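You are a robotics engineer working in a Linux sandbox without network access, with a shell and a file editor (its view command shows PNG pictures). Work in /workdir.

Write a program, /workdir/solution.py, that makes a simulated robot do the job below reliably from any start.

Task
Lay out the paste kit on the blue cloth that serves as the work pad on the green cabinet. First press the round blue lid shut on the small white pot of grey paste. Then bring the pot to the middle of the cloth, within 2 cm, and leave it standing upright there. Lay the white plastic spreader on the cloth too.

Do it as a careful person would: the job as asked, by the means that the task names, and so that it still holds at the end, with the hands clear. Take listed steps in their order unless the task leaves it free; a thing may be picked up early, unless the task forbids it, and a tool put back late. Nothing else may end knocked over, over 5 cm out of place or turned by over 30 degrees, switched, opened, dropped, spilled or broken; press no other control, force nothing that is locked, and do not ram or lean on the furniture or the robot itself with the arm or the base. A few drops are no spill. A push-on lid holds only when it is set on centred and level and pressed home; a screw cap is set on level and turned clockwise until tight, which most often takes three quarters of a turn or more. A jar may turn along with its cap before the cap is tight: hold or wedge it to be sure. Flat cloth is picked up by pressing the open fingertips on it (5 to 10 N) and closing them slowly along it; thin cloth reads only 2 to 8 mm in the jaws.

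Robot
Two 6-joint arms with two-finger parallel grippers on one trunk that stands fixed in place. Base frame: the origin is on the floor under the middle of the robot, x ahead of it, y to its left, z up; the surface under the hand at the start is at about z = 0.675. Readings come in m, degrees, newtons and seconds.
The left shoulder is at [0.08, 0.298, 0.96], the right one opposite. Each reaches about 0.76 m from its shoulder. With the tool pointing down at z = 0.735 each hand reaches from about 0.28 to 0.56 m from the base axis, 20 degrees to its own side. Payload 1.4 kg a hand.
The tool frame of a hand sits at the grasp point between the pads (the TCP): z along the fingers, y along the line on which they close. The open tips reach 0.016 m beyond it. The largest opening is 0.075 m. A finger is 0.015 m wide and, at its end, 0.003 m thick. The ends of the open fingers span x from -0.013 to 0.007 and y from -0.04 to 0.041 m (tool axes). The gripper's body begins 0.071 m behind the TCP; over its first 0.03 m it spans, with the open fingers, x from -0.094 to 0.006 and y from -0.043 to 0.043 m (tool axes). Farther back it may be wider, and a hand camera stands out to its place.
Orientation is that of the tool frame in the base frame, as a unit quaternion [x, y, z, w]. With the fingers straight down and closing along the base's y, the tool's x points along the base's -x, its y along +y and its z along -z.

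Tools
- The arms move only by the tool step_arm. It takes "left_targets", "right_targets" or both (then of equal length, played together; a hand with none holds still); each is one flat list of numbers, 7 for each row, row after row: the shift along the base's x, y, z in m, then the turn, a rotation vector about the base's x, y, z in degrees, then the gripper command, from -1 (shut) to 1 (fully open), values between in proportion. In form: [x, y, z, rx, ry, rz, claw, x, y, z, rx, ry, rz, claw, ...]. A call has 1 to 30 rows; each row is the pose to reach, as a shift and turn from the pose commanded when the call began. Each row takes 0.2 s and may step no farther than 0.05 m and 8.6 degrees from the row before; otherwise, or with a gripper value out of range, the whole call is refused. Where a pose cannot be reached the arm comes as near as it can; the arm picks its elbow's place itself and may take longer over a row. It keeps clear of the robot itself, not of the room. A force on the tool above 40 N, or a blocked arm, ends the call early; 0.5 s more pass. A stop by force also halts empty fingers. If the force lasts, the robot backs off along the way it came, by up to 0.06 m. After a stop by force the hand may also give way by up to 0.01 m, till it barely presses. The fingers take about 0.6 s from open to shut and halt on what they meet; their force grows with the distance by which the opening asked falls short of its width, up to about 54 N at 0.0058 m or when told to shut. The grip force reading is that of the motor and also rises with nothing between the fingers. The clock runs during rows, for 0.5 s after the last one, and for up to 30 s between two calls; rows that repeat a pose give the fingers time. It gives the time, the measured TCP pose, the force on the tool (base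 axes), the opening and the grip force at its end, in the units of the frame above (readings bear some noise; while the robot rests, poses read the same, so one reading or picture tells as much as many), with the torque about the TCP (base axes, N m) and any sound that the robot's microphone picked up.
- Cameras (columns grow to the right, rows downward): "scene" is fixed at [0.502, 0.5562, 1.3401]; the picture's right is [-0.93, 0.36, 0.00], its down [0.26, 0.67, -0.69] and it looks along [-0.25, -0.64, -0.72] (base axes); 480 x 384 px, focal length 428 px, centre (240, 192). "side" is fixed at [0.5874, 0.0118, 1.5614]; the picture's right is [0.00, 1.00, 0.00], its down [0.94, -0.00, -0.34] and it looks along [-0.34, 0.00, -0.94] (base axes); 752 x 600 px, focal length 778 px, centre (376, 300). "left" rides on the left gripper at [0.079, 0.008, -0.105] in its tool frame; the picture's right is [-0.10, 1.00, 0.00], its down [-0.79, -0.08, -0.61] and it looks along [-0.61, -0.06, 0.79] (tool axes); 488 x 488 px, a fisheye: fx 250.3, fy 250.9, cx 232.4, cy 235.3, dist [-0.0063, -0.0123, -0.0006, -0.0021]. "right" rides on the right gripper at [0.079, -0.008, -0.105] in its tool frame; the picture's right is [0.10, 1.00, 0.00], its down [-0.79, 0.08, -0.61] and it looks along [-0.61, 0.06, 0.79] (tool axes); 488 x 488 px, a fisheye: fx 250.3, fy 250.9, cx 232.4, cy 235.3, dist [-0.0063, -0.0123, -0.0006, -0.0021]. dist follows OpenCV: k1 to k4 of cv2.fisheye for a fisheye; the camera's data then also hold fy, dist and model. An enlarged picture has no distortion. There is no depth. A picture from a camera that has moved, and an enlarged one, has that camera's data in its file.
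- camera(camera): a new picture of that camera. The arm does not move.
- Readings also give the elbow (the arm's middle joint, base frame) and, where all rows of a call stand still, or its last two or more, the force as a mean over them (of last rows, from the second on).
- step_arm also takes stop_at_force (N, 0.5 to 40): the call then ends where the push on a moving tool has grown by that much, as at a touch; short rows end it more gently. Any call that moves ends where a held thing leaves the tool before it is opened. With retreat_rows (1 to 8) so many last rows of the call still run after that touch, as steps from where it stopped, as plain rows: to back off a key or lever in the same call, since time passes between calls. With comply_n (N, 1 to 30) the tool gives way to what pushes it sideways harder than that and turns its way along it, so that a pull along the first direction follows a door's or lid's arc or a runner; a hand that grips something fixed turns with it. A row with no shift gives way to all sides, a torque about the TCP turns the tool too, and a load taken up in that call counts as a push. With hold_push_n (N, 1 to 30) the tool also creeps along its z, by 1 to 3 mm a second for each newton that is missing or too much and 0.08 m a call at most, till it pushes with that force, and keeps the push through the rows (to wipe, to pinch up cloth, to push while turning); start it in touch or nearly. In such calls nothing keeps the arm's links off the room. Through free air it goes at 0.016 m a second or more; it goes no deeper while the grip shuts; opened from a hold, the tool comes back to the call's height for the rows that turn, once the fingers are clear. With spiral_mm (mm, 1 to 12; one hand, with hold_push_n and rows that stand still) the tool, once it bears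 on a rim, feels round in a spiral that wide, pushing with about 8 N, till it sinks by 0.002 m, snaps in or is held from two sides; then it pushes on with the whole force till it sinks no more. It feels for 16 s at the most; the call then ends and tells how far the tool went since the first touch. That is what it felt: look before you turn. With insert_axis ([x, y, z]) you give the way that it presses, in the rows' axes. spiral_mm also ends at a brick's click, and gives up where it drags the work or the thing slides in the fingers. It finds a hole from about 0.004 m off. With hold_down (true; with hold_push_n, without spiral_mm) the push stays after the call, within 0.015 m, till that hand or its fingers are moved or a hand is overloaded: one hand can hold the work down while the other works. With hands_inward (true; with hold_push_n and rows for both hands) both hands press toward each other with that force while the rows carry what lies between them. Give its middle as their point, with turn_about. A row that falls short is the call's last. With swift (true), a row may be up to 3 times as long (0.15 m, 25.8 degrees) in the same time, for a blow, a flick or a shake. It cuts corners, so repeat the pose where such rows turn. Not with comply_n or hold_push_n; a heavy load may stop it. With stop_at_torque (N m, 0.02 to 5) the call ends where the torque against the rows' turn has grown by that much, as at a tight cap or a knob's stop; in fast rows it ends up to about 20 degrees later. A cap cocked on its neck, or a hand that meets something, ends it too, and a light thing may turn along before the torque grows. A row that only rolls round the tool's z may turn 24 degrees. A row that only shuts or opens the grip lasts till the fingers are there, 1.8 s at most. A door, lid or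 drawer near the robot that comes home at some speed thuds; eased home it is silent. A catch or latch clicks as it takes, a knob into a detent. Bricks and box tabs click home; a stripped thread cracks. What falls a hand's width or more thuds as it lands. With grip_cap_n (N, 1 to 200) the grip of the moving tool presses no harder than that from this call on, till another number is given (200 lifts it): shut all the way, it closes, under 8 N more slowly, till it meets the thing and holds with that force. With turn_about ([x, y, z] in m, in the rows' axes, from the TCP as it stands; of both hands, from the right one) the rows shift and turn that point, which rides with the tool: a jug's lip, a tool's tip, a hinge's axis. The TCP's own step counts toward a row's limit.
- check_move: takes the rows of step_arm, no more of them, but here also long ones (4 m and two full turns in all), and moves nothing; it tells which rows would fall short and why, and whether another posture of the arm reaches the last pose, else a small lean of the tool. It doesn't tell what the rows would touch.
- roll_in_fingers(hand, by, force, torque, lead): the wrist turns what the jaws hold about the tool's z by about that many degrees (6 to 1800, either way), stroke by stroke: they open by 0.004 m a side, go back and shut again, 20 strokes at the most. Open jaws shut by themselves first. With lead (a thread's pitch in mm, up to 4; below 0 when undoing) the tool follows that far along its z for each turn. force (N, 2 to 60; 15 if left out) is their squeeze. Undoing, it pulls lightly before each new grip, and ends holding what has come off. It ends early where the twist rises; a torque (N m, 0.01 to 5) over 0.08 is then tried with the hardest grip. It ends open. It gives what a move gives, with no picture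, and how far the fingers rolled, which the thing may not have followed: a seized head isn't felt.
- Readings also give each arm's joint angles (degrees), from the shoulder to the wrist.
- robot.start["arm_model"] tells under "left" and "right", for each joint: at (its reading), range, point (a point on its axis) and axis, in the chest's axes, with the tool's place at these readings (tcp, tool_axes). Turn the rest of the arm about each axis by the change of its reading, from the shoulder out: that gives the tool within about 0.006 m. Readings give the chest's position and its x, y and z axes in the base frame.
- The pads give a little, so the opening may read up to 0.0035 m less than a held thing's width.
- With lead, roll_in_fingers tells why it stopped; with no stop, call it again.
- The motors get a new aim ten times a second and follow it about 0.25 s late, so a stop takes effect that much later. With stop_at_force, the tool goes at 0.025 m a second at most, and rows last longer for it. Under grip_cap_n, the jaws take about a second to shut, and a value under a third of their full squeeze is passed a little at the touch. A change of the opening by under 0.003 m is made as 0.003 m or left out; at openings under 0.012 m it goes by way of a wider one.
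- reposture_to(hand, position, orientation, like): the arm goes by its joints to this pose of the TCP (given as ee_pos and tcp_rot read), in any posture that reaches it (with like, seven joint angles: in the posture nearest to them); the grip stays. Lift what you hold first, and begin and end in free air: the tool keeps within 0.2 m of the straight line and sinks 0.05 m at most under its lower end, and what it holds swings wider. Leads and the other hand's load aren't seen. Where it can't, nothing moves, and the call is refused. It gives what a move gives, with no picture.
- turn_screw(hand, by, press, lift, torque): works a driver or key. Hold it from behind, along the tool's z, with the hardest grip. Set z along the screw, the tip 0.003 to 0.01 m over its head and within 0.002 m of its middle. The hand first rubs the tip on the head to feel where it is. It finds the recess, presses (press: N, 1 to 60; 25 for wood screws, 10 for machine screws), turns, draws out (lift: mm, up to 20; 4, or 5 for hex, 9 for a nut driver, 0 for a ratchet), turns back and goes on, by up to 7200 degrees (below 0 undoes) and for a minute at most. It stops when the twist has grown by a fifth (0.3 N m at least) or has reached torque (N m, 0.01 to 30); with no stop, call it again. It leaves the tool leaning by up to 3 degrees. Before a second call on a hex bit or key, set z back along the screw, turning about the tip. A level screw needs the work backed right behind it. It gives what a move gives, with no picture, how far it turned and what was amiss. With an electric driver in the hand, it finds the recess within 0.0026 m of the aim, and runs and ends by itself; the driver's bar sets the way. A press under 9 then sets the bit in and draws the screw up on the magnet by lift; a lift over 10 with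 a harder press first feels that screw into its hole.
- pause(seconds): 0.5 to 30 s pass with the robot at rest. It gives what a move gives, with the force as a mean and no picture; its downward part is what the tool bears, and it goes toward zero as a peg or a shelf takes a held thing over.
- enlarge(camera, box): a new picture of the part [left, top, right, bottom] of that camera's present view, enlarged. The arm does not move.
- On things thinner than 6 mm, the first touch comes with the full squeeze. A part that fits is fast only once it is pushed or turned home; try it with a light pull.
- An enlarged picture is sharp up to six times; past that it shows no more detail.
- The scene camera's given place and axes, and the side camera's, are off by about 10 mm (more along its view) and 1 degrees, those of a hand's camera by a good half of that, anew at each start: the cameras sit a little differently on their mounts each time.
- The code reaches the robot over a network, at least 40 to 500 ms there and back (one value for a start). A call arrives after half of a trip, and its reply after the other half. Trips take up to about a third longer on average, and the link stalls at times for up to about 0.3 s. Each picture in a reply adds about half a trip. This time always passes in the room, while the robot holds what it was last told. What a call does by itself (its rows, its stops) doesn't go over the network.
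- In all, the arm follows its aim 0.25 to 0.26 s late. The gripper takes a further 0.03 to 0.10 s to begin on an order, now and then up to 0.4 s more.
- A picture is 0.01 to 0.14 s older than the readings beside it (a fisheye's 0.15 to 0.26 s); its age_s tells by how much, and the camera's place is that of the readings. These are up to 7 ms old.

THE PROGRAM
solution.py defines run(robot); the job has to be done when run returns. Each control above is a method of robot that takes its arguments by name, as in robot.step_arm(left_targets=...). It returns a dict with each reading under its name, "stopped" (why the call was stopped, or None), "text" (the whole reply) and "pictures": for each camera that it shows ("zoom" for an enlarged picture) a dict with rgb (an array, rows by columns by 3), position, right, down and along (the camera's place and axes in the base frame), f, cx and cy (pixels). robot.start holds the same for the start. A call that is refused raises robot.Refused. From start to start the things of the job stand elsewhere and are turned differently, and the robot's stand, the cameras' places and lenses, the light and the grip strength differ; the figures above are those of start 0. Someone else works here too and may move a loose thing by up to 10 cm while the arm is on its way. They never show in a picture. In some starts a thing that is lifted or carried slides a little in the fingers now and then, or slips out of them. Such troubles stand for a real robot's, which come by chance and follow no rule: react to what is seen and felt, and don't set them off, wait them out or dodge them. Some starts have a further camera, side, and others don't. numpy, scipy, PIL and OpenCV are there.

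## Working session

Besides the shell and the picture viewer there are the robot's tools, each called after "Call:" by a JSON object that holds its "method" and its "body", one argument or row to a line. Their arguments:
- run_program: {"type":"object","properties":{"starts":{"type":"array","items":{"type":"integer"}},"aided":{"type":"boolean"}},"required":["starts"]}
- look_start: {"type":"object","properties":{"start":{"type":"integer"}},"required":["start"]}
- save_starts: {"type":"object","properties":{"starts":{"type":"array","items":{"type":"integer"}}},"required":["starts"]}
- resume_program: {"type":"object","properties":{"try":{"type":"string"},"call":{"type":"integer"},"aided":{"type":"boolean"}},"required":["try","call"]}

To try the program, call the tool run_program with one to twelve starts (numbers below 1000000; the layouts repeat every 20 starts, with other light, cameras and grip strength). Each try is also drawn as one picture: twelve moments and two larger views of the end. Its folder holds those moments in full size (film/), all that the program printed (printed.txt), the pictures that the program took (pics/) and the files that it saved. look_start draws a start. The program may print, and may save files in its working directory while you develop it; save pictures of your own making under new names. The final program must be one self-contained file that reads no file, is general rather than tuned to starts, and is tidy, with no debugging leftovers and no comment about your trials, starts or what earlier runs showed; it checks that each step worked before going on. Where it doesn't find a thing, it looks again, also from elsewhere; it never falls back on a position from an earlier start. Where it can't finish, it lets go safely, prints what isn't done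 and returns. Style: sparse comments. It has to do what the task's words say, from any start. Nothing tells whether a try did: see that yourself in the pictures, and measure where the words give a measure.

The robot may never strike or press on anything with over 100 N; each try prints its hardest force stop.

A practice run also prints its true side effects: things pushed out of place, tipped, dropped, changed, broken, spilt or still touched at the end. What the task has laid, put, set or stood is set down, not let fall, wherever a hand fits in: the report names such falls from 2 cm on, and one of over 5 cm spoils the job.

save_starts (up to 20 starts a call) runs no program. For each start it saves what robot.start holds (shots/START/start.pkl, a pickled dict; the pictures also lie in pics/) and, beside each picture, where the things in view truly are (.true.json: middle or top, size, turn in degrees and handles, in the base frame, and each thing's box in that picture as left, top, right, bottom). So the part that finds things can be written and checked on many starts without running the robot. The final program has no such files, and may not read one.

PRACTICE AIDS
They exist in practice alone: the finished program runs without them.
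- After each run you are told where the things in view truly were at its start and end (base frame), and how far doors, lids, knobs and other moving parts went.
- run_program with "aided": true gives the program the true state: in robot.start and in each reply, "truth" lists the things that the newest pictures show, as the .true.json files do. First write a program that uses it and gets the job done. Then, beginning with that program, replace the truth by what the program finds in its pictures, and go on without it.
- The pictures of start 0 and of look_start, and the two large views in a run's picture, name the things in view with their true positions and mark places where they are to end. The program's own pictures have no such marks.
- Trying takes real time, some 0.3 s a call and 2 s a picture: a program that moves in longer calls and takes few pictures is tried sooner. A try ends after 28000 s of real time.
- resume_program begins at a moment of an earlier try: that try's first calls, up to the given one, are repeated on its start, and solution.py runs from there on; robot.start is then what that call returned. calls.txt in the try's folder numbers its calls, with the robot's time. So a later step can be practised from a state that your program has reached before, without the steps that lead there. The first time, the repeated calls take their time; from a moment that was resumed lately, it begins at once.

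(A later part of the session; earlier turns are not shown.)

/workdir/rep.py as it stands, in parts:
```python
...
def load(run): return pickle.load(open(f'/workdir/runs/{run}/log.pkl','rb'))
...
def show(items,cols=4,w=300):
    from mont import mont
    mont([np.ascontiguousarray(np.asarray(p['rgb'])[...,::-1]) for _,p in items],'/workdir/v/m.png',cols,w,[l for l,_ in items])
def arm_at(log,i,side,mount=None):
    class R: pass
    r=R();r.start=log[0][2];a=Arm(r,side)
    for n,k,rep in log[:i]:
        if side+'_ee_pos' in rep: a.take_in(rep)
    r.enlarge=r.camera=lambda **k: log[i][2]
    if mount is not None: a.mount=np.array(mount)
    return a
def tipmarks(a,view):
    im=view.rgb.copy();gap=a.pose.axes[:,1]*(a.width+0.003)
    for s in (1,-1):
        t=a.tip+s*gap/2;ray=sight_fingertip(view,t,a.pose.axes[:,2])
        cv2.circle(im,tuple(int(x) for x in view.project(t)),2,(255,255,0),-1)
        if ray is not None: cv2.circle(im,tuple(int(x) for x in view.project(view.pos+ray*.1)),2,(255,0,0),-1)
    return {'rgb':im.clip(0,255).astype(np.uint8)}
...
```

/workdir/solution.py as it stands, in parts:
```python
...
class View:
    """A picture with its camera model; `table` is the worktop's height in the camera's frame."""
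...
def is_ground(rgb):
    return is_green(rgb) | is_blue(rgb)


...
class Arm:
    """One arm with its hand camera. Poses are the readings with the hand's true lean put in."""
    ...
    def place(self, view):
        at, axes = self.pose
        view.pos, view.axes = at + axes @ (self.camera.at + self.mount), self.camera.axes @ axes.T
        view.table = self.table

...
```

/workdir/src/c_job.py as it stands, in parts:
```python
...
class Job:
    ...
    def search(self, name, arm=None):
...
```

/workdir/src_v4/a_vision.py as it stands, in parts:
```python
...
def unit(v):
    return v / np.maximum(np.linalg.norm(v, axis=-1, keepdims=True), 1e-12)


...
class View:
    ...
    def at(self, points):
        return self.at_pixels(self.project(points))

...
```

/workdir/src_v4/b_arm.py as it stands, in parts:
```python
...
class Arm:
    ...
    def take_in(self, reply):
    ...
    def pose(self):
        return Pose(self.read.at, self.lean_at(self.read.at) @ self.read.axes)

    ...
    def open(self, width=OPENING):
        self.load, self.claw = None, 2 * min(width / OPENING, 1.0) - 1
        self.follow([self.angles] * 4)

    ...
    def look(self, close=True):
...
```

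View /workdir/v/m.png

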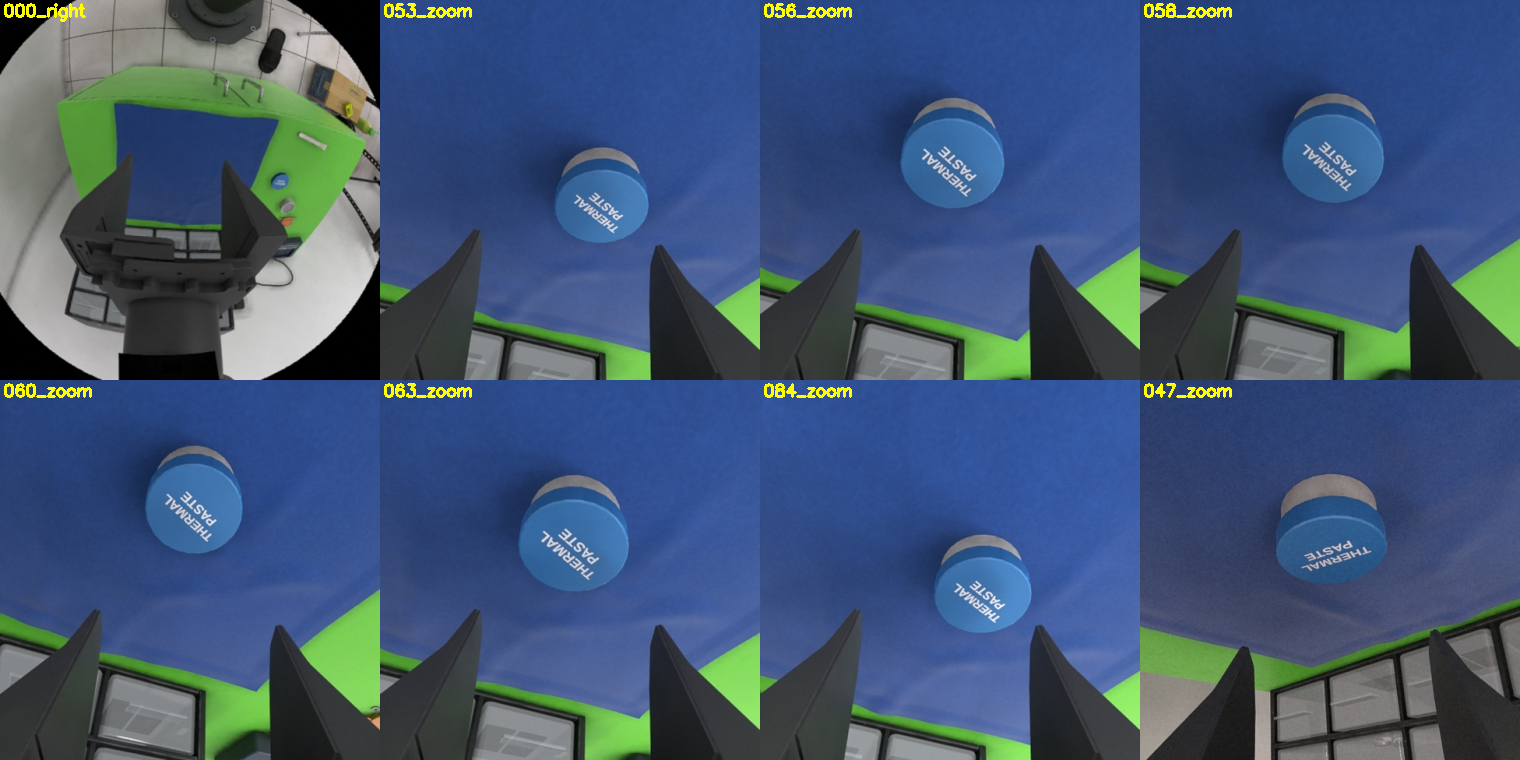

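```bash
cd /workdir && cp solution.py final_candidate.py && sed -i 's/^CAST = .*/CAST = {}/' src/z_dev.py && python3 build.py dev
```

```text
1218 lines
```

Call:
{"method": "run_program", "body": {
  "starts": [216226],
  "aided": true
}}

```text
start 216226: the program ran to its end; ended at 272 s after 221 calls; force stops 0; side effects: none; picture: runs/026_start216226/film.png
truly, at the start (base frame, m): thermal paste pot middle [0.62, 0.179, 0.685], turned -65.0 degrees; microfibre cloth middle [0.551, -0.111, 0.678], its own corners [[0.386, 0.058, 0.678], [0.383, -0.265, 0.679], [0.706, -0.273, 0.678], [0.708, 0.05, 0.68]], 100% lying open; plastic paste spreader middle [0.418, 0.17, 0.678], turned -101.0 degrees; paste pot lid middle [0.54, 0.12, 0.68], turned -90.0 degrees; laptop processor middle [0.776, -0.142, 0.761], turned -90.0 degrees; copper heat sink middle [0.735, 0.191, 0.68], turned -90.0 degrees; top second small parts cabinet drawer middle [0.815, -0.142, 0.923], slid to 0.0 (shut 0.0, open 0.125)
truly, at the end (base frame, m): thermal paste pot middle [0.553, -0.099, 0.69], turned -93.0 degrees; microfibre cloth middle [0.551, -0.111, 0.678], its own corners [[0.386, 0.058, 0.678], [0.383, -0.265, 0.679], [0.706, -0.273, 0.678], [0.708, 0.05, 0.68]], 100% lying open; plastic paste spreader middle [0.418, 0.17, 0.678], turned -101.0 degrees; paste pot lid middle [0.553, -0.099, 0.698], turned -109.0 degrees
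truly, parts that move: top second small parts cabinet drawer slides from 0 (shut) to 125 (open) mm: 0 at the start, 0 to 0 on the way, 0 at the end; charge button slides from 0 (shut) to 2 (open) mm: -0 at the start, -0 to -0 on the way, -0 at the end; bottom left small parts cabinet drawer slides from 0 (shut) to 125 (open) mm: 0 at the start, 0 to 0 on the way, 0 at the end; third left small parts cabinet drawer slides from 0 (shut) to 125 (open) mm: 0 at the start, 0 to 0 on the way, 0 at the end; second left small parts cabinet drawer slides from 0 (shut) to 125 (open) mm: 0 at the start, 0 to 0 on the way, 0 at the end; top left small parts cabinet drawer slides from 0 (shut) to 125 (open) mm: 0 at the start, 0 to 0 on the way, 0 at the end; bottom second small parts cabinet drawer slides from 0 (shut) to 125 (open) mm: 0 at the start, 0 to 0 on the way, 0 at the end; third second small parts cabinet drawer slides from 0 (shut) to 125 (open) mm: 0 at the start, 0 to 0 on the way, 0 at the end
Trouble: the hand did not get to the shut pot
Trouble: the hand did not get to the shut pot
Trouble: the hand did not get to the shut pot
Trouble: the hand did not get to the shut pot
Trouble: the hand did not get to the shut pot
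Trouble: the hand did not get to the shut pot
Trouble: the hand did not get to the shut pot
Not done: stand the pot on the middle of the cloth; lay the spreader on the cloth; check the pot's place
```

```bash
cd /workdir && grep -v "settle\|rise" runs/026_start216226/notes.txt | cut -c1-220 | sed -n 1,95p
```

```text
[0 0.0] cameras ['scene', 'right', 'left', 'side']
[0 0.0] cwd /workdir/runs/026_start216226
[0 0.0] PLAN []
[3 4.4] survey 1 lid [  11.9 -228.6    4. ] 1 true [  11. -231.    3.]
[4 4.4] survey 2 lid [  12.3 -232.4    4. ] 0.958 true [  11. -231.    3.]
[5 4.4] search pot [0.603 0.186 0.675] [0.62  0.179 0.675]
[7 10.3]   tips [ 4.3 -2.8 -3.1] 2.06
[7 10.3]   measure lid [  6.5 -14.1  12. ] [-3.9  1.3] [1. 0.] from near [-22.   10.2 -12. ]
[7 10.3] pick lid 33 None [ 18.9  -9.1 -40.5] true [ 19.1   2.6 -52.9]
[10 13.1]   tips [ 6.6 -1.9 -4.6] 0.362
[10 13.1]   measure lid [  0.9 -10.9  11.6] [-0.041 -0.217] [1. 1.] from near [ 1.7 -1.9 -1.7]
[10 13.1] pick lid 33 None [ -6.    2.3 -53.8] true [ -4.   12.4 -67.9]
[12 16.3]   measure lid [  1.1 -11.4  11.4] [-0.318  0.159] [1. 1.] from near [-0.273  0.232  0.199]
[12 16.3] pick lid 33 0 [-0.51   0.481 -0.766] true [  1.2  10.7 -14.6]
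[12 16.3] anchor lid [16.5 -7.5  0. ] cloth off [  2.2 -10.8   1. ]
[13 19.1]   grip 0.0476
[16 23.4]   grasp [-0.157 -0.442  0.485] [0.346 0.183 0.084] [0.924 0.924]
[16 23.4]   measure pot [-0.8 -4.7 15.8] [-0.008 -0.039] [0.938 0.   ] from near [-16.2  11.7  -4.5]
[16 23.4] hover [ 6.4 -7.9 -0.9] | true lid-pot [-16  10  33] tilt 16 0 pot [0.62, 0.179, 0.685]
[19 26.3]   grasp [-0.131  0.05  -0.019] [ 0.123 -0.003  0.035] [0.902 0.902]
[19 26.3]   measure pot [-1.1 -6.9 16.3] [-0.013 -0.048] [0.917 0.917] from near [ 0.3  2.2 -0.5]
[19 26.3] hover [-0.2 -1.5  0.4] | true lid-pot [-9  4 32] tilt 16 0 pot [0.62, 0.179, 0.685]
[20 29.0] hook down | true lid-pot [-10   2  20] tilt 16 0 pot [0.62, 0.179, 0.685]
[21 31.1] hook swept [-1.6  1.  -1.2] | true lid-pot [-2  0 20] tilt 16 0 pot [0.622, 0.179, 0.685]
[22 36.3] hook level 5.05 [ 3.1 -1.2 -3.8] | true lid-pot [ 0  0 15] tilt 2 0 pot [0.63, 0.177, 0.685]
[24 37.8]   grasp [ 0.127 -0.014  0.049] [-0.376 -0.124 -0.004] [0.859 0.859]
[24 37.8] seated? [ 1.4 -0.4 13.6] 1 [-0.847 -0.06 ] | true lid-pot [-1  0 14] tilt 1 0 pot [0.63, 0.177, 0.685] False
[25 40.0] press 9 False [ 4.4 -0.9  7.9] | true lid-pot [-1  0 14] tilt 1 0 pot [0.63, 0.177, 0.685]
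[26 41.3]    !! ['heard: snap'] None
[26 41.3] press 12 True [-3.   1.2 11.9] | true lid-pot [ 0  0 13] tilt 1 0 pot [0.629, 0.177, 0.685]
[31 47.6]   grasp [-0.672  0.129  0.256] [ 1.  -0.2  0. ] [0.88 0.88]
[31 47.6] follows? [-0.702  0.174  0.152] 0.958 | true lid-pot [ 0  0 13] tilt 0 0 pot [0.628, 0.176, 0.704]
[33 52.9]   grasp [-0.555  0.458 -0.057] [ 0.638 -0.525 -0.002] [0.671 0.671]
[35 56.3]   lower 3.89 [1.3 0.5 7.1]
[36 57.6]   lower -0.107 [ 2.2 -0.3  6. ]
[37 59.0]   eased [ 2.4 -0.7  7.4]
[40 62.9]   tips not seen
[40 62.9]   measure shut pot [ -1.7 -17.3  18.1] [ 0.473 -0.112] [0.914 0.914] from near [-1.9 -2.3 -7.7]
[42 68.9] survey 1 shut pot [ -1.6 -12.6   0. ] 1 true [ -2. -12.  -2.]
[43 68.9] survey 2 shut pot [ -3.2 -12.9   0. ] 0.962 true [ -2. -12.  -2.]
[43 68.9] anchor shut pot [ 12.3 -14.7   0. ] cloth off [ -2.1 -18.1   1. ]
[45 74.0]   tips [  5.6   0.5 -18.8] 0.183
[45 74.0]   measure shut pot [  8.2   4.3 -17. ] [2.1 0.7] [0.85 0.85] from near [ -9.9 -21.7  12. ]
[45 74.0] pick shut pot 15 None [ 14.4  23.4 -60.2] true [  5.6  19.1 -59.6]
[47 75.9]   tips [  5.3   0.6 -18.4] 0.104
[47 75.9]   measure shut pot [ 13.1   5.7 -16. ] [ 0.018 -0.279] [0.821 0.821] from near [-1.5 -0.2 -0.1]
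[47 75.9] pick shut pot 19 None [  0.7  -0.8 -62.3] true [ -9.6  -5.3 -61.7]
[49 77.6]   tips [  5.3   0.6 -18.4] 0.104
[49 77.6]   measure shut pot [ 14.2   4.4 -15.3] [ 0.073 -0.401] [0.814 0.814] from near [-1.1  1.3 -0.7]
[49 77.6] pick shut pot 19 None [  3.6   0.6 -68.2] true [ -7.8  -2.6 -68.2]
[51 79.3]   tips [  5.6   0.5 -18.8] 0.183
[51 79.3]   measure shut pot [ 15.2   3.7 -15.5] [-0.06  -0.308] [0.771 0.771] from near [-1.1  0.7  0.2]
[51 79.3] pick shut pot 19 None [ -0.5  -1.4 -86.9] true [-13.   -3.9 -86.8]
[53 81.2]   tips [  5.3   0.6 -18.4] 0.104
[53 81.2]   measure shut pot [ 14.1   2.8 -16. ] [ 0.059 -0.305] [0.829 0.829] from near [1.1 0.9 0.5]
[53 81.2] pick shut pot 19 None [ -2.8  -2.5 -54.3] true [-14.1  -4.2 -53.7]
[55 82.8]   tips [  5.3   0.6 -18.4] 0.104
[55 82.8]   measure shut pot [ 14.    3.  -15.4] [ 0.036 -0.357] [0.843 0.843] from near [ 0.149 -0.104 -0.562]
[55 82.8] pick shut pot 19 None [  6.3   2.4 -54.7] true [ -4.9   0.7 -54.7]
[57 84.6]   tips [  5.3   0.6 -18.4] 0.104
[57 84.6]   measure shut pot [ 14.8   3.3 -15.5] [ 0.049 -0.374] [0.8 0.8] from near [-0.847 -0.302  0.099]
[57 84.6] pick shut pot 19 None [ -1.3  -0.3 -75.5] true [-13.4  -2.3 -75.3]
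[59 86.2]   tips [  5.6   0.5 -18.8] 0.183
[59 86.2]   measure shut pot [ 14.9   3.7 -15.3] [-0.128 -0.208] [0.779 0.779] from near [-0.091 -0.482 -0.257]
[59 86.2] pick shut pot 19 None [ -1.    0.1 -85. ] true [-13.1  -2.5 -85.1]
[61 88.1]   tips [  5.6   0.5 -18.8] 0.183
[61 88.1]   measure shut pot [ 13.4   4.5 -16.2] [ 0.07  -0.437] [0.821 0.821] from near [ 1.5 -0.7  0.9]
[61 88.1] pick shut pot 19 None [ -4.1  -2.1 -56.4] true [-14.7  -5.3 -55.6]
[63 89.9]   tips [  5.3   0.6 -18.4] 0.104
[63 89.9]   measure shut pot [ 13.4   4.7 -15.3] [ 0.042 -0.406] [0.843 0.843] from near [ 0.048 -0.243 -0.89 ]
[63 89.9] pick shut pot 19 None [  4.1   1.6 -55.5] true [ -6.5  -1.8 -55.5]
[63 89.9] TROUBLE the hand did not get to the shut pot
[68 98.4] survey 1 shut pot [ -1.6 -12.7   0. ] 1 true [ -2. -12.  -2.]
[69 98.4] survey 2 shut pot [ -3.2 -12.9   0. ] 0.958 true [ -2. -12.  -2.]
[69 98.4] anchor shut pot [ 12.3 -14.7   0. ] cloth off [ -2.1 -18.1   1. ]
[71 103.5]   tips [  5.3   0.6 -18.4] 0.104
[71 103.5]   measure shut pot [ 11.1   5.1 -16.2] [ 0.084 -0.162] [0.85 0.  ] from near [-12.8 -22.4   0.1]
[71 103.5] pick shut pot 15 None [ 12.4  22.6 -51.5] true [  4.   18.8 -50.7]
[73 105.6]   tips [  5.3   0.6 -18.4] 0.104
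[73 105.6]   measure shut pot [ 13.5   5.9 -15.7] [-0.021 -0.229] [0.814 0.814] from near [-2.4 -0.8 -0.5]
[73 105.6] pick shut pot 19 None [ -3.   -0.9 -64.8] true [-13.7  -5.6 -64.5]
[75 107.3]   tips [  5.3   0.6 -18.4] 0.104
[75 107.3]   measure shut pot [ 13.6   5.8 -15.5] [-0.065 -0.372] [0.793 0.793] from near [-0.105  0.111 -0.144]
[75 107.3] pick shut pot 19 None [  2.1   0.7 -73.3] true [ -8.7  -3.8 -73.1]
[77 109.0]   tips [  5.3   0.6 -18.4] 0.104
[77 109.0]   measure shut pot [ 14.    5.8 -15.7] [ 0.033 -0.378] [0.779 0.779] from near [-0.45  -0.029  0.158]
[77 109.0] pick shut pot 19 None [  1.3   0.4 -84.8] true [ -9.9  -4.2 -84.5]
[79 111.0]   tips [  5.3   0.6 -18.4] 0.104
[79 111.0]   measure shut pot [ 13.2   4.5 -15.7] [ 0.161 -0.387] [0.836 0.836] from near [0.8 1.3 0.1]
[79 111.0] pick shut pot 19 None [ -2.1  -1.4 -52. ] true [-12.6  -4.7 -51.6]
[81 112.7]   tips [  5.3   0.6 -18.4] 0.104
[81 112.7]   measure shut pot [ 13.4   3.8 -15.1] [ 0.085 -0.433] [0.843 0.843] from near [-0.21   0.663 -0.65 ]
[81 112.7] pick shut pot 19 None [  4.7   1.6 -51.9] true [ -6.   -0.9 -52.1]
[83 114.3]   tips [  5.3   0.6 -18.4] 0.104
[83 114.3]   measure shut pot [ 14.8   3.8 -15.5] [-0.013 -0.303] [0.786 0.786] from near [-1.3  0.   0.4]
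```

```bash
cd /workdir && cat > t20.py <<'E'
import glob,re,numpy as np
np.set_printoptions(precision=1,suppress=True,linewidth=200)
rows=[]
for f in sorted(glob.glob('runs/*/notes.txt')):
    run=f.split('/')[1]
    if int(run[:3])<8: continue
    ms=[];un=0
    for l in open(f):
        m=re.search(r'tips \[([^\]]*)\] ([\d.e-]+)',l)
        if m: ms.append(([float(x) for x in m[1].split()],float(m[2])))
        un+='tips not seen' in l
    if not ms: continue
    a=np.array([m for m,r in ms]);res=np.array([r for m,r in ms]);n=np.linalg.norm(a,axis=1)
    rows.append((run,a,res,n,un))
print(len(rows),'runs; sightings',sum(len(r[1]) for r in rows),'unseen',sum(r[4] for r in rows))
allres=np.concatenate([r[2] for r in rows]);print('residual pct',np.percentile(allres,[50,75,90,95,99]))
med=np.array([np.median(r[1][r[2]<2.5][:3],0) for r in rows if (r[2]<2.5).any()])
print('mean',med.mean(0),'sd',med.std(0),'min',med.min(0),'max',med.max(0))
for run,a,res,n,un in rows:
    if n.max()>13 or res.max()>2:
        u,idx=np.unique(a,axis=0,return_index=True);idx=np.sort(idx)
        print(run,'unseen',un,' | '.join(f'{a[i]} {res[i]:.1f}' for i in idx[:7]))
E
python3 t20.py
```

```text
115 runs; sightings 769 unseen 209
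residual pct [0.5 0.9 1.6 3.6 5.6]
mean [-1.  -0.9  0.9] sd [6.  4.2 6.9] min [-26.5 -17.  -13.1] max [13.2  7.4 34.1]
009_start4 unseen 6 [ 4.8 -2.9 -2.2] 1.2 | [ 4.6 -2.8 -2.1] 1.5 | [ 6.6 -2.6 -2.1] 2.7 | [ 4.3 -3.  -1.8] 1.5 | [ 6.2 -2.9 -1.2] 3.2 | [ 4.4 -2.9 -1.7] 1.5 | [ 6.3 -2.7 -1.3] 3.2
010_start2 unseen 0 [-5.3 -0.1  1.4] 1.9 | [-4.9 -1.2  8. ] 6.7 | [-5.7  0.4  2.2] 0.5 | [-5.5  0.4  3.2] 0.2
010_start3 unseen 1 [-0.3 -8.1 -5.9] 0.6 | [-0.8 -9.1 -2.2] 2.4 | [-0.4 -8.7 -4. ] 0.8 | [-0.8 -9.  -2.8] 1.3 | [-0.6 -9.  -3. ] 1.6 | [-0.2 -8.6 -4.6] 0.3 | [ 0.4 -8.3 -5.7] 0.5
010_start4 unseen 0 [ 4.6 -2.8 -1.7] 1.5 | [ 6.4 -2.6 -2. ] 2.7 | [ 4.6 -2.7 -1.9] 0.7 | [13.2 -7.4 -2.3] 1.6 | [10.2 -8.3  7.3] 7.9 | [13.5 -7.3 -2.7] 1.6 | [12.5 -7.8  1.9] 5.0
010_start5 unseen 0 [ 0.2 -8.5  3.5] 0.1 | [-17.8 -17.7  29.1] 3.4 | [ 0.2 -8.2  2.3] 0.0 | [-18.1 -17.3  30. ] 2.9
010_start6 unseen 2 [-0.2 -1.9 -1.2] 4.2 | [ 2.8 -1.5 -1.5] 0.5 | [-6.1 -2.8 -1.5] 0.2 | [-6.5 -2.8 -0.8] 0.1 | [-5.9 -2.7 -1.8] 0.4 | [ 2.4 -1.3 -1.3] 0.2
011_start10 unseen 0 [-1.2  5.4  2.7] 0.7 | [-0.7  5.6  2.5] 0.7 | [-5.3  1.8 10.4] 0.2 | [-5.   1.8 10.3] 0.3 | [0.  5.1 1.1] 2.1 | [-0.6  5.5  3.4] 0.9
011_start4 unseen 1 [ 4.6 -2.8 -1.7] 1.5 | [13.2 -7.4 -2.3] 1.6 | [13.2 -7.2 -2.4] 1.7 | [ 4.4 -2.8 -2.4] 1.5 | [ 4.3 -2.7 -2. ] 1.1
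012_start26 unseen 3 [  4.   -2.8 -10.1] 4.2 | [  3.8  -2.7 -10. ] 4.5 | [  3.5  -2.6 -10.1] 3.2 | [  3.8  -2.7 -10.6] 3.3 | [  3.1  -2.7 -10.3] 3.6 | [ 3.5 -2.6 -9.9] 3.4 | [  4.   -2.6 -10.4] 3.6
012_start29 unseen 1 [-9.7 -1.3  8.6] 1.0 | [-9.9 -1.2  8.7] 0.3 | [-7.1  1.4 -4.3] 0.4 | [-6.9  1.4 -4.5] 0.5 | [-9.3 -3.4 17.6] 8.6
014_start11 unseen 1 [ 1.  -5.8  6. ] 0.6 | [ 1.7 -5.9  5.5] 0.8 | [ 1.6 -5.8  5.5] 0.4 | [ 1.6 -5.9  5.5] 0.4 | [-16.8 -15.9  34.1] 1.7 | [ 1.6 -6.   5.5] 0.4 | [ 1.6 -6.   5.7] 0.2
014_start6 unseen 2 [ 1.4 -1.1 -3.8] 4.1 | [ 2.3 -1.4 -1. ] 0.0 | [-6.1 -2.6 -1.7] 0.2 | [-5.9 -2.5 -2. ] 0.1 | [ 2.6 -1.5 -2. ] 0.1
015_start11 unseen 0 [ 1.2 -5.9  5.7] 0.5 | [ 1.7 -5.8  5.5] 0.5 | [ 1.7 -5.9  5.7] 0.8 | [-17.  -15.9  34.5] 1.6 | [-5.5 -1.6 10. ] 0.3 | [-5.2 -1.7  9.6] 0.2 | [-5.3 -1.6 10. ] 0.2
015_start4 unseen 2 [ 4.3 -2.8 -1.9] 0.9 | [ 4.6 -2.8 -1.9] 0.4 | [13.8 -7.2 -3.4] 1.4 | [13.7 -7.  -3.1] 1.4 | [ 4.  -2.7 -2.2] 0.7
016_start10 unseen 0 [-2.8  5.5  1.9] 3.4 | [-0.5  5.7  2.4] 1.1 | [-0.4  5.6  2.3] 0.7 | [-0.6  5.6  2.6] 0.7 | [-0.6  5.5  2.1] 1.2
016_start14 unseen 1 [-4.4  0.4  7.1] 0.2 | [-4.2  0.4  6.9] 0.5 | [-4.2  0.4  7.2] 0.4 | [-17.8   6.6  30.6] 3.1
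017_start4 unseen 24 [-6.9  2.5 21.2] 5.7 | [-6.2  1.4 24. ] 0.9
017_start6 unseen 65 [-17.7   6.7  27.8] 3.0 | [-17.9   6.8  26.6] 3.8 | [-17.7   7.4  31. ] 1.4
018_start4 unseen 3 [ 4.2 -2.6 -2.6] 0.3 | [ 4.  -2.8 -1.6] 0.7 | [ 4.2 -2.9 -1.8] 0.7 | [ 2.  -1.6  3.8] 1.8 | [ 4.1 -2.8 -1.6] 0.6 | [13.8 -7.2 -3.4] 1.4 | [13.6 -7.  -3.2] 1.6
019_start11 unseen 0 [ 0.8 -5.7  6.1] 0.5 | [-17.1 -15.9  34.1] 1.1 | [-17.3 -15.8  34.2] 1.0
019_start4 unseen 3 [ 4.3 -2.6 -2.4] 0.1 | [ 4.3 -2.8 -1.8] 0.8 | [ 4.1 -2.8 -1.5] 0.8 | [13.8 -7.2 -3.4] 1.4 | [13.4 -7.1 -2.8] 1.3 | [ 4.  -2.8 -2.2] 0.4
020_start101 unseen 0 [  8.7   1.8 -13.5] 0.2 | [  8.7   1.8 -13.1] 0.0 | [  8.8   1.8 -12.6] 0.4
021_start118 unseen 0 [-9.5 -7.2 -6.1] 0.6 | [-26.5 -17.1  24.5] 1.0 | [-26.5 -17.   24.8] 0.7 | [-26.5 -17.1  24.7] 0.9
021_start130 unseen 1 [10.7  1.8 -7.7] 0.9 | [11.1  1.7 -8.6] 0.6
021_start131 unseen 0 [  5.1  -8.2 -10.6] 0.3 | [  5.1  -8.1 -10.9] 0.4 | [  5.1  -8.1 -10.4] 0.4 | [  4.9  -7.3 -13.6] 1.1 | [  5.   -7.2 -13.8] 1.2 | [  4.8  -7.2 -13.6] 1.1 | [  5.3  -8.  -11.2] 0.1
026_start216226 unseen 1 [ 4.3 -2.8 -3.1] 2.1 | [ 6.6 -1.9 -4.6] 0.4 | [  5.6   0.5 -18.8] 0.2 | [  5.3   0.6 -18.4] 0.1 | [  5.1   0.8 -18.1] 0.0
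```

```bash
cd /workdir && cat > t21.py <<'E'
from rep import *
import re
items=[]
for run in ['019_start11','021_start118','017_start4','017_start6','016_start14','010_start5','012_start29','010_start2']:
    log=load(run);seen=0;last=None
    for l in open(f'runs/{run}/notes.txt'):
        m=re.match(r'\[(\d+) .*tips \[([^\]]*)\] ([\d.e-]+)',l)
        if not m: continue
        v=np.array([float(x) for x in m[2].split()]);i=int(m[1])
        if (np.linalg.norm(v)>18 or float(m[3])>6) and not seen:
            seen=1;side=log[i][1]['camera']
            a=arm_at(log,i,side,last)
            a.sight_fingertips=lambda v:None
            view=a.look()
            items.append((f'{run} {i} {side}',tipmarks(a,view)))
        elif float(m[3])<2.5 and np.linalg.norm(v)<18: last=None
show(items,4,380)
E
python3 t21.py
```

```text
(no output)
```

View /workdir/v/m.png

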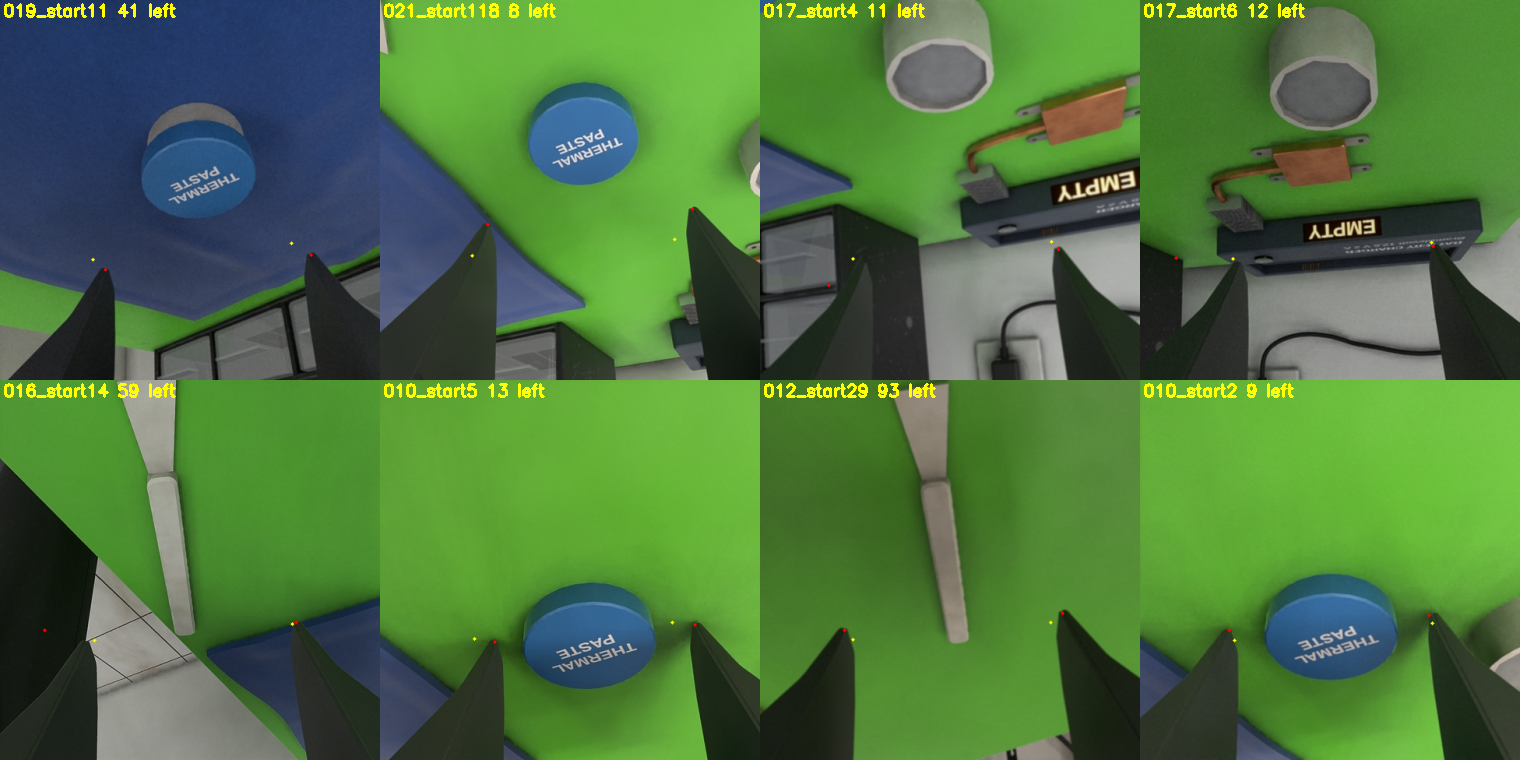

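```bash
cd /workdir && cat > t21.py <<'E'
from rep import *
import re
items=[]
for run,i,mount in [('019_start11',41,[.8,-5.7,6.1]),('021_start118',8,[-9.5,-7.2,-6.1]),('010_start5',13,[.2,-8.5,3.5])]:
    log=load(run);side=log[i][1]['camera']
    a=arm_at(log,i,side,np.array(mount)/1000)
    a.sight_fingertips=lambda v:None
    view=a.look()
    items.append((f'{run} {i} {side}',tipmarks(a,view)))
    gap=a.pose.axes[:,1]*(a.width+0.003)
    for s in (1,-1):
        tip=a.tip+s*gap/2;forward=a.pose.axes[:,2]
        ray = unit(tip - view.pos);ahead = unit(forward - ray * (forward @ ray))
        steps = np.arange(-0.022, 0.022, 0.0002)
        points = tip + steps[:, None, None] * ahead + steps[None, :, None] * np.cross(ray, ahead)
        rgb = cv2.GaussianBlur(view.at(points), (0, 0), 1.0)
        shade = rgb.max(-1)
        own, behind = np.percentile(shade[:20], 12), np.percentile(shade[len(steps) // 4:], 30)
        grey = (shade < 1.9 * rgb.min(-1) + 10) & (rgb[..., 2] - rgb[..., 0] < 0.16 * behind)
        dark = grey & (shade < min((own + behind) / 2, 1.9 * own))
        im=rgb.copy();im[dark]=im[dark]*0.5+[128,0,0]
        items.append((f'{own:.0f} {behind:.0f}',{'rgb':im.clip(0,255).astype(np.uint8)}))
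show(items,3,330)
E
python3 t21.py
```

```text
(no output)
```

View /workdir/v/m.png

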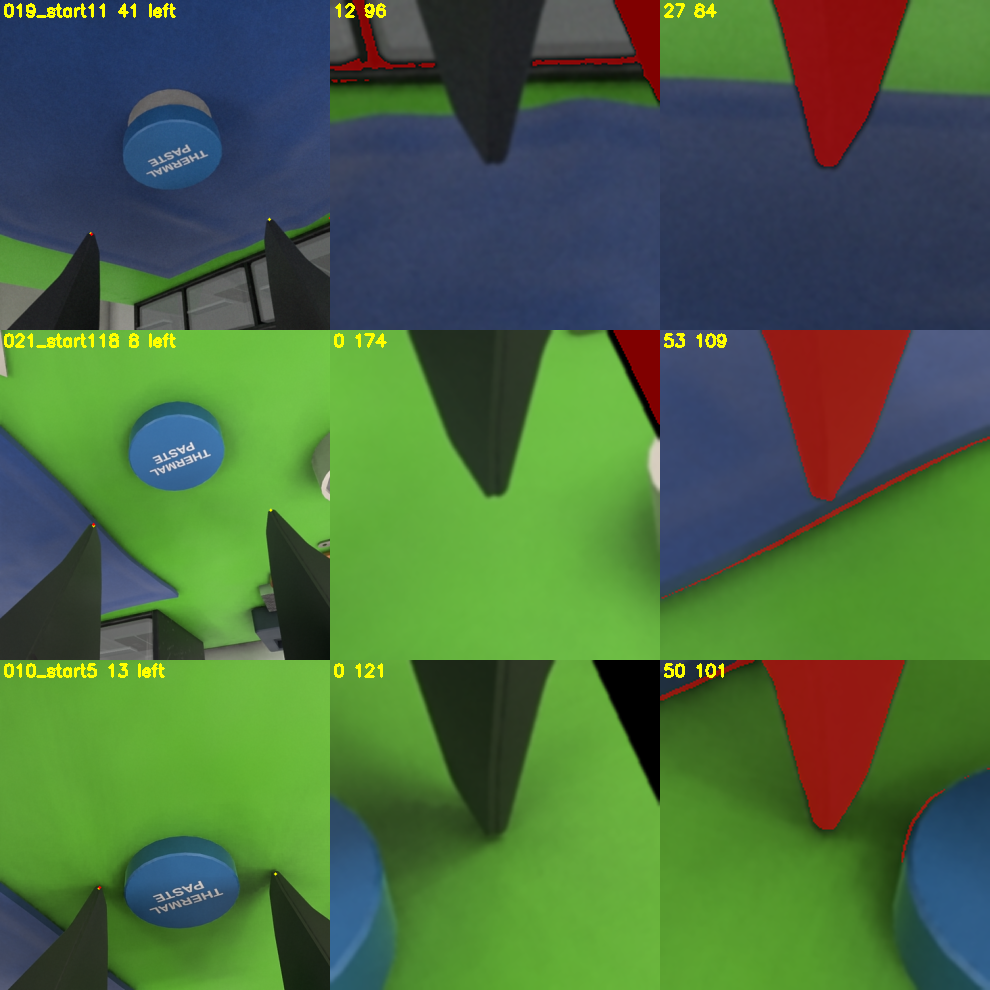

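Call:
{"method": "save_starts", "body": {
  "starts": [700000,700001,700002,700003,700004,700005,700006,700007,700008,700009,700010,700011,700012,700013,700014,700015,700016,700017,700018,700019]
}}

```text
shots/700000: start.pkl, pics/000_scene.true.json, pics/000_right.true.json, pics/000_left.true.json, pics/000_side.true.json
shots/700001: start.pkl, pics/000_scene.true.json, pics/000_right.true.json, pics/000_left.true.json, pics/000_side.true.json
shots/700002: start.pkl, pics/000_scene.true.json, pics/000_right.true.json, pics/000_left.true.json, pics/000_side.true.json
shots/700003: start.pkl, pics/000_scene.true.json, pics/000_right.true.json, pics/000_left.true.json, pics/000_side.true.json
shots/700004: start.pkl, pics/000_scene.true.json, pics/000_right.true.json, pics/000_left.true.json, pics/000_side.true.json
shots/700005: start.pkl, pics/000_scene.true.json, pics/000_right.true.json, pics/000_left.true.json, pics/000_side.true.json
shots/700006: start.pkl, pics/000_scene.true.json, pics/000_right.true.json, pics/000_left.true.json, pics/000_side.true.json
shots/700007: start.pkl, pics/000_scene.true.json, pics/000_right.true.json, pics/000_left.true.json, pics/000_side.true.json
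shots/700008: start.pkl, pics/000_scene.true.json, pics/000_right.true.json, pics/000_left.true.json, pics/000_side.true.json
shots/700009: start.pkl, pics/000_scene.true.json, pics/000_right.true.json, pics/000_left.true.json, pics/000_side.true.json
shots/700010: start.pkl, pics/000_scene.true.json, pics/000_right.true.json, pics/000_left.true.json, pics/000_side.true.json
shots/700011: start.pkl, pics/000_scene.true.json, pics/000_right.true.json, pics/000_left.true.json, pics/000_side.true.json
shots/700012: start.pkl, pics/000_scene.true.json, pics/000_right.true.json, pics/000_left.true.json, pics/000_side.true.json
shots/700013: start.pkl, pics/000_scene.true.json, pics/000_right.true.json, pics/000_left.true.json, pics/000_side.true.json
shots/700014: start.pkl, pics/000_scene.true.json, pics/000_right.true.json, pics/000_left.true.json, pics/000_side.true.json
shots/700015: start.pkl, pics/000_scene.true.json, pics/000_right.true.json, pics/000_left.true.json, pics/000_side.true.json
shots/700016: start.pkl, pics/000_scene.true.json, pics/000_right.true.json, pics/000_left.true.json, pics/000_side.true.json
shots/700017: start.pkl, pics/000_scene.true.json, pics/000_right.true.json, pics/000_left.true.json, pics/000_side.true.json
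shots/700018: start.pkl, pics/000_scene.true.json, pics/000_right.true.json, pics/000_left.true.json, pics/000_side.true.json
shots/700019: start.pkl, pics/000_scene.true.json, pics/000_right.true.json, pics/000_left.true.json, pics/000_side.true.json
```

Call:
{"method": "save_starts", "body": {
  "starts": [710020,710021,710022,710023,710024,710025,710026,710027,710028,710029,710030,710031,710032,710033,710034,710035,710036,710037,710038,710039]
}}

```text
shots/710020: start.pkl, pics/000_scene.true.json, pics/000_right.true.json, pics/000_left.true.json, pics/000_side.true.json
shots/710021: start.pkl, pics/000_scene.true.json, pics/000_right.true.json, pics/000_left.true.json, pics/000_side.true.json
shots/710022: start.pkl, pics/000_scene.true.json, pics/000_right.true.json, pics/000_left.true.json, pics/000_side.true.json
shots/710023: start.pkl, pics/000_scene.true.json, pics/000_right.true.json, pics/000_left.true.json, pics/000_side.true.json
shots/710024: start.pkl, pics/000_scene.true.json, pics/000_right.true.json, pics/000_left.true.json, pics/000_side.true.json
shots/710025: start.pkl, pics/000_scene.true.json, pics/000_right.true.json, pics/000_left.true.json, pics/000_side.true.json
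shots/710026: start.pkl, pics/000_scene.true.json, pics/000_right.true.json, pics/000_left.true.json, pics/000_side.true.json
shots/710027: start.pkl, pics/000_scene.true.json, pics/000_right.true.json, pics/000_left.true.json, pics/000_side.true.json
shots/710028: start.pkl, pics/000_scene.true.json, pics/000_right.true.json, pics/000_left.true.json, pics/000_side.true.json
shots/710029: start.pkl, pics/000_scene.true.json, pics/000_right.true.json, pics/000_left.true.json, pics/000_side.true.json
shots/710030: start.pkl, pics/000_scene.true.json, pics/000_right.true.json, pics/000_left.true.json, pics/000_side.true.json
shots/710031: start.pkl, pics/000_scene.true.json, pics/000_right.true.json, pics/000_left.true.json, pics/000_side.true.json
shots/710032: start.pkl, pics/000_scene.true.json, pics/000_right.true.json, pics/000_left.true.json, pics/000_side.true.json
shots/710033: start.pkl, pics/000_scene.true.json, pics/000_right.true.json, pics/000_left.true.json, pics/000_side.true.json
shots/710034: start.pkl, pics/000_scene.true.json, pics/000_right.true.json, pics/000_left.true.json, pics/000_side.true.json
shots/710035: start.pkl, pics/000_scene.true.json, pics/000_right.true.json, pics/000_left.true.json, pics/000_side.true.json
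shots/710036: start.pkl, pics/000_scene.true.json, pics/000_right.true.json, pics/000_left.true.json, pics/000_side.true.json
shots/710037: start.pkl, pics/000_scene.true.json, pics/000_right.true.json, pics/000_left.true.json, pics/000_side.true.json
shots/710038: start.pkl, pics/000_scene.true.json, pics/000_right.true.json, pics/000_left.true.json, pics/000_side.true.json
shots/710039: start.pkl, pics/000_scene.true.json, pics/000_right.true.json, pics/000_left.true.json, pics/000_side.true.json
```

```bash
cd /workdir && ls shots | tr '\n' ' '; ls runs/*/log.pkl | wc -l; nproc
```

```text
0 1 10 11 12 13 14 15 16 17 18 19 2 3 4 5 6 7 700000 700001 700002 700003 700004 700005 700006 700007 700008 700009 700010 700011 700012 700013 700014 700015 700016 700017 700018 700019 710020 710021 710022 710023 710024 710025 710026 710027 710028 710029 710030 710031 710032 710033 710034 710035 710036 710037 710038 710039 8 9 122
2
```

```bash
cd /workdir && cat > t22.py <<'E'
from rep import *
import solution, re, os
def new_tip(view, tip, forward, reach=0.028):
    ray = unit(tip - view.pos)
    ahead = unit(forward - ray * (forward @ ray))
    steps = np.arange(-reach, reach, 0.0002)
    points = tip + steps[:, None, None] * ahead + steps[None, :, None] * np.cross(ray, ahead)
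    rgb = view.at(points)
    rgb[~rgb.any(-1)] = 255
    rgb = cv2.GaussianBlur(rgb, (0, 0), 1.0)
    shade = rgb.max(-1)
    own, behind = np.percentile(shade[:20], 12), np.percentile(shade[len(steps) // 4:], 30)
    grey = (shade < 1.9 * rgb.min(-1) + 10) & (rgb[..., 2] - rgb[..., 0] < 0.16 * behind)
    dark = grey & (shade < min((own + behind) / 2, 1.9 * own))
    labels, _ = ndimage.label(ndimage.binary_opening(dark, iterations=2))
    entering = labels[0][labels[0] > 0]
    if not len(entering):
        return None
    finger = labels == np.bincount(entering).argmax()
    end = np.nonzero(finger.any(1))[0].max()
    if not (30 < end < len(steps) - 8 and 5 < finger[end - 10].sum() < 35 and finger[end - 30].sum() < 50):
        return None
    column = int(round(np.nonzero(finger[end - 7:end - 2])[1].mean()))
    G.append(is_ground(rgb[end + 4:end + 16, max(column - 15, 0):column + 15]).mean())
    return unit(points[end, column] - view.pos)
G=[]
def sight(a,view,f):
    axes, middle = a.pose.axes, a.tip
    gap = axes[:, 1] * (a.width + 0.003); G.clear()
    rays = [f(view, middle + s * gap / 2, axes[:, 2]) for s in (1, -1)]
    if any(r is None for r in rays): return None
    pair = np.stack([rays[0], -rays[1]], 1)
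    depths = np.linalg.lstsq(pair, gap, rcond=None)[0]
    return (a.mount + (middle - view.pos - depths @ rays / 2) @ axes)*1000, np.linalg.norm(pair @ depths - gap)*1000, min(G) if G else 1
if __name__=='__main__':
    out=[]
    for s in sorted(os.listdir('shots'),key=int):
        st=pickle.load(open(f'shots/{s}/start.pkl','rb'))
        class R: start=st
        for side in ('left','right'):
            a=Arm(R,side);v=View(st['pictures'][side]);a.place(v)
            r=sight(a,v,new_tip)
            out.append((s,side,r,a.camera.axes))
    ok=[(s,side,r,ax) for s,side,r,ax in out if r and r[1]<2.5]
    print(len(out),len(ok),'unseen',[(s,side[0]) for s,side,r,_ in out if not r])
    m=np.array([ax@r[0] for _,_,r,ax in ok]);n=np.linalg.norm(m,axis=1)
    print('camera frame mean',m.mean(0),'sd',m.std(0),'norm pct',np.percentile(n,[50,90,95,99,100]))
    for k in np.argsort(-n)[:12]: print(ok[k][0],ok[k][1],ok[k][2],m[k])
    print('big residual',[(s,side[0],r[0].round(0),round(r[1],1),round(r[2],2)) for s,side,r,_ in out if r and r[1]>=2.5])
E
python3 t22.py
```

```text
120 110 unseen [('17', 'l'), ('710035', 'l'), ('710037', 'l')]
camera frame mean [ 0.121  0.21  -0.396] sd [3.511 3.816 6.821] norm pct [ 7.    11.745 15.329 18.353 20.959]
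700005 left (array([ 15.67 ,  -3.162, -13.555]), np.float64(0.09444425024111519), np.float64(1.0)) [ -4.645  -3.769 -20.088]
710038 right (array([-14.112,  -1.556,  11.855]), np.float64(0.42325775805366816), np.float64(1.0)) [-2.945  3.708 17.88 ]
710021 right (array([  7.007,  -4.498, -14.706]), np.float64(0.12903954112413185), np.float64(1.0)) [ -3.765   3.135 -16.174]
700000 right (array([-11.345,   4.72 ,  10.179]), np.float64(0.571776806674691), np.float64(0.8972222222222223)) [ 3.599  3.08  15.237]
4 right (array([13.671, -6.945, -3.181]), np.float64(0.664375716044709), np.float64(0.775)) [ -5.583  -9.317 -11.281]
2 right (array([-6.494,  3.835, 13.359]), np.float64(0.11213692664630534), np.float64(1.0)) [ 3.195 -2.785 14.744]
710038 left (array([  5.513,  -3.012, -13.965]), np.float64(0.11425349423057837), np.float64(0.0)) [ -3.529   4.456 -14.22 ]
700018 left (array([-11.386,   5.571,   6.776]), np.float64(0.21720141633369167), np.float64(0.0)) [ 6.661  4.377 11.961]
700001 right (array([ 7.765,  3.18 , -9.307]), np.float64(0.532307436196258), np.float64(1.0)) [  3.932  -0.17  -11.897]
11 right (array([-5.627, -1.5  , 10.565]), np.float64(0.20273316339988795), np.float64(1.0)) [-2.039 -2.165 11.692]
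700019 left (array([  4.56 ,  -1.587, -10.943]), np.float64(0.4512919201946162), np.float64(1.0)) [ -2.013   3.218 -11.342]
10 right (array([-5.27 ,  1.987, 10.279]), np.float64(0.14930808916119837), np.float64(0.8277777777777777)) [ 1.452 -1.973 11.462]
big residual [('11', 'l', array([-20., -14.,  27.]), np.float64(10.8), np.float64(0.76)), ('13', 'l', array([ 9., -3.,  2.]), np.float64(9.2), np.float64(0.0)), ('700004', 'l', array([8., 2., 3.]), np.float64(9.7), np.float64(0.0)), ('700008', 'l', array([-31.,  -8.,  30.]), np.float64(22.2), np.float64(0.94)), ('700011', 'l', array([-27.,  -9.,  29.]), np.float64(15.7), np.float64(0.65)), ('710024', 'l', array([ 0., -3., 10.]), np.float64(10.7), np.float64(0.0)), ('710026', 'l', array([-5., -1., 11.]), np.float64(12.7), np.float64(0.0))]
```

```bash
cd /workdir && cat > t23.py <<'E'
from t22 import *
import gc
rows=[]
for f in sorted(glob.glob('runs/*/log.pkl')):
    run=f.split('/')[1]
    if int(run[:3])<10 or int(run[:3])==24: continue
    try: log=load(run)
    except Exception as e: continue
    if 'arm_model' not in log[0][2]: continue
    for side in ('left','right'):
        views=[]
        a=arm_at(log,1,side);a.sight_fingertips=lambda v:None
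        for i,(n,k,r) in enumerate(log):
            if not i: continue
            if side+'_ee_pos' in r: a.take_in(r)
            if n=='enlarge' and k['camera']==side and a.width>0.06:
                a.robot.enlarge=lambda **k:r
                a.mount=np.zeros(3);v=a.look()
                if a.height>0.02: views.append((i,v,a.read,a.width))
        if not views: continue
        views=views[:14]
        def go(fn,mount):
            out=[]
            for i,v,read,w in views:
                a.read,a.width,a.mount=read,w,mount;a.place(v);out.append(sight(a,v,fn))
            return out
        zero=go(new_tip,np.zeros(3))
        good=[r[0] for r in zero if r and r[1]<2.5 and r[2]>0.7]
        if not good: print(run,side,'no clear sighting',len(views),[r and (r[0].round(0),round(r[1],1),round(r[2],1)) for r in zero][:5]);continue
        ref=np.median(good,0)
        for tag,res in (('new0',zero),('newM',go(new_tip,ref/1000)),('old0',go(sight_fingertip,np.zeros(3)))):
            for (i,*_),r in zip(views,res): rows.append((tag,run,side,i,ref,r))
    del log;gc.collect()
pickle.dump(rows,open('tips.pkl','wb'))
for tag in ('old0','new0','newM'):
    R=[x for x in rows if x[0]==tag]
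    for lim,g in ((18,0),(30,0),(30,0.7)):
        acc=[x for x in R if x[5] and x[5][1]<2.5 and np.linalg.norm(x[5][0])<lim and x[5][2]>=g]
        err=np.array([np.linalg.norm(x[5][0]-x[4]) for x in acc])
        print(tag,lim,g,'of',len(R),'accepted',len(acc),'err pct',np.percentile(err,[50,90,99,100]).round(1),'>4mm',[(x[1],x[3],round(e),round(x[5][2],1)) for x,e in zip(acc,err) if e>4])
E
time python3 t23.py
```

```text
010_start6 left no clear sighting 4 [(array([ 3., -1., -3.]), np.float64(0.4), np.float64(0.6)), (array([ 3., -2., -1.]), np.float64(0.0), np.float64(0.5)), None, (array([ 2., -1., -1.]), np.float64(0.4), np.float64(0.0))]
012_start24 left no clear sighting 4 [(array([-6., -1.,  2.]), np.float64(0.8), np.float64(0.1)), (array([-7., -1.,  2.]), np.float64(0.9), np.float64(0.4)), (array([-6., -1.,  2.]), np.float64(0.4), np.float64(0.3)), (array([-6., -1.,  2.]), np.float64(0.5), np.float64(0.0))]
013_start46 left no clear sighting 3 [(array([-9., -7.,  6.]), np.float64(0.6), np.float64(0.0)), None, (array([-9., -7.,  6.]), np.float64(0.6), np.float64(0.0))]
021_start126 left no clear sighting 4 [(array([ 9., -4., -3.]), np.float64(0.5), np.float64(0.0)), (array([ 9., -4., -3.]), np.float64(1.2), np.float64(0.0)), None, (array([ 9., -4., -3.]), np.float64(0.8), np.float64(0.0))]
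023_start7884 left no clear sighting 7 [(array([1., 4., 1.]), np.float64(0.2), np.float64(0.0)), None, (array([1., 4., 1.]), np.float64(0.2), np.float64(0.0)), (array([1., 4., 0.]), np.float64(0.4), np.float64(0.0)), None]
old0 18 0 of 638 accepted 532 err pct [0.2 0.6 1.8 3.4] >4mm []
old0 30 0 of 638 accepted 547 err pct [ 0.2  0.6  2.  28. ] >4mm [('017_start4', 14, 28, 1)]
old0 30 0.7 of 638 accepted 547 err pct [ 0.2  0.6  2.  28. ] >4mm [('017_start4', 14, 28, 1)]
new0 18 0 of 638 accepted 519 err pct [0.2 0.6 1.7 2.6] >4mm []
new0 30 0 of 638 accepted 533 err pct [0.2 0.6 1.7 2.6] >4mm []
new0 30 0.7 of 638 accepted 429 err pct [0.2 0.4 1.1 2.1] >4mm []
newM 18 0 of 638 accepted 528 err pct [0.3 0.7 1.8 4.4] >4mm [('010_start3', 7, 4, np.float64(1.0))]
newM 30 0 of 638 accepted 542 err pct [0.3 0.7 1.7 4.4] >4mm [('010_start3', 7, 4, np.float64(1.0))]
newM 30 0.7 of 638 accepted 426 err pct [0.3 0.6 1.4 4.4] >4mm [('010_start3', 7, 4, np.float64(1.0))]
real	1m17.160s
user	1m14.256s
sys	0m2.775s
```

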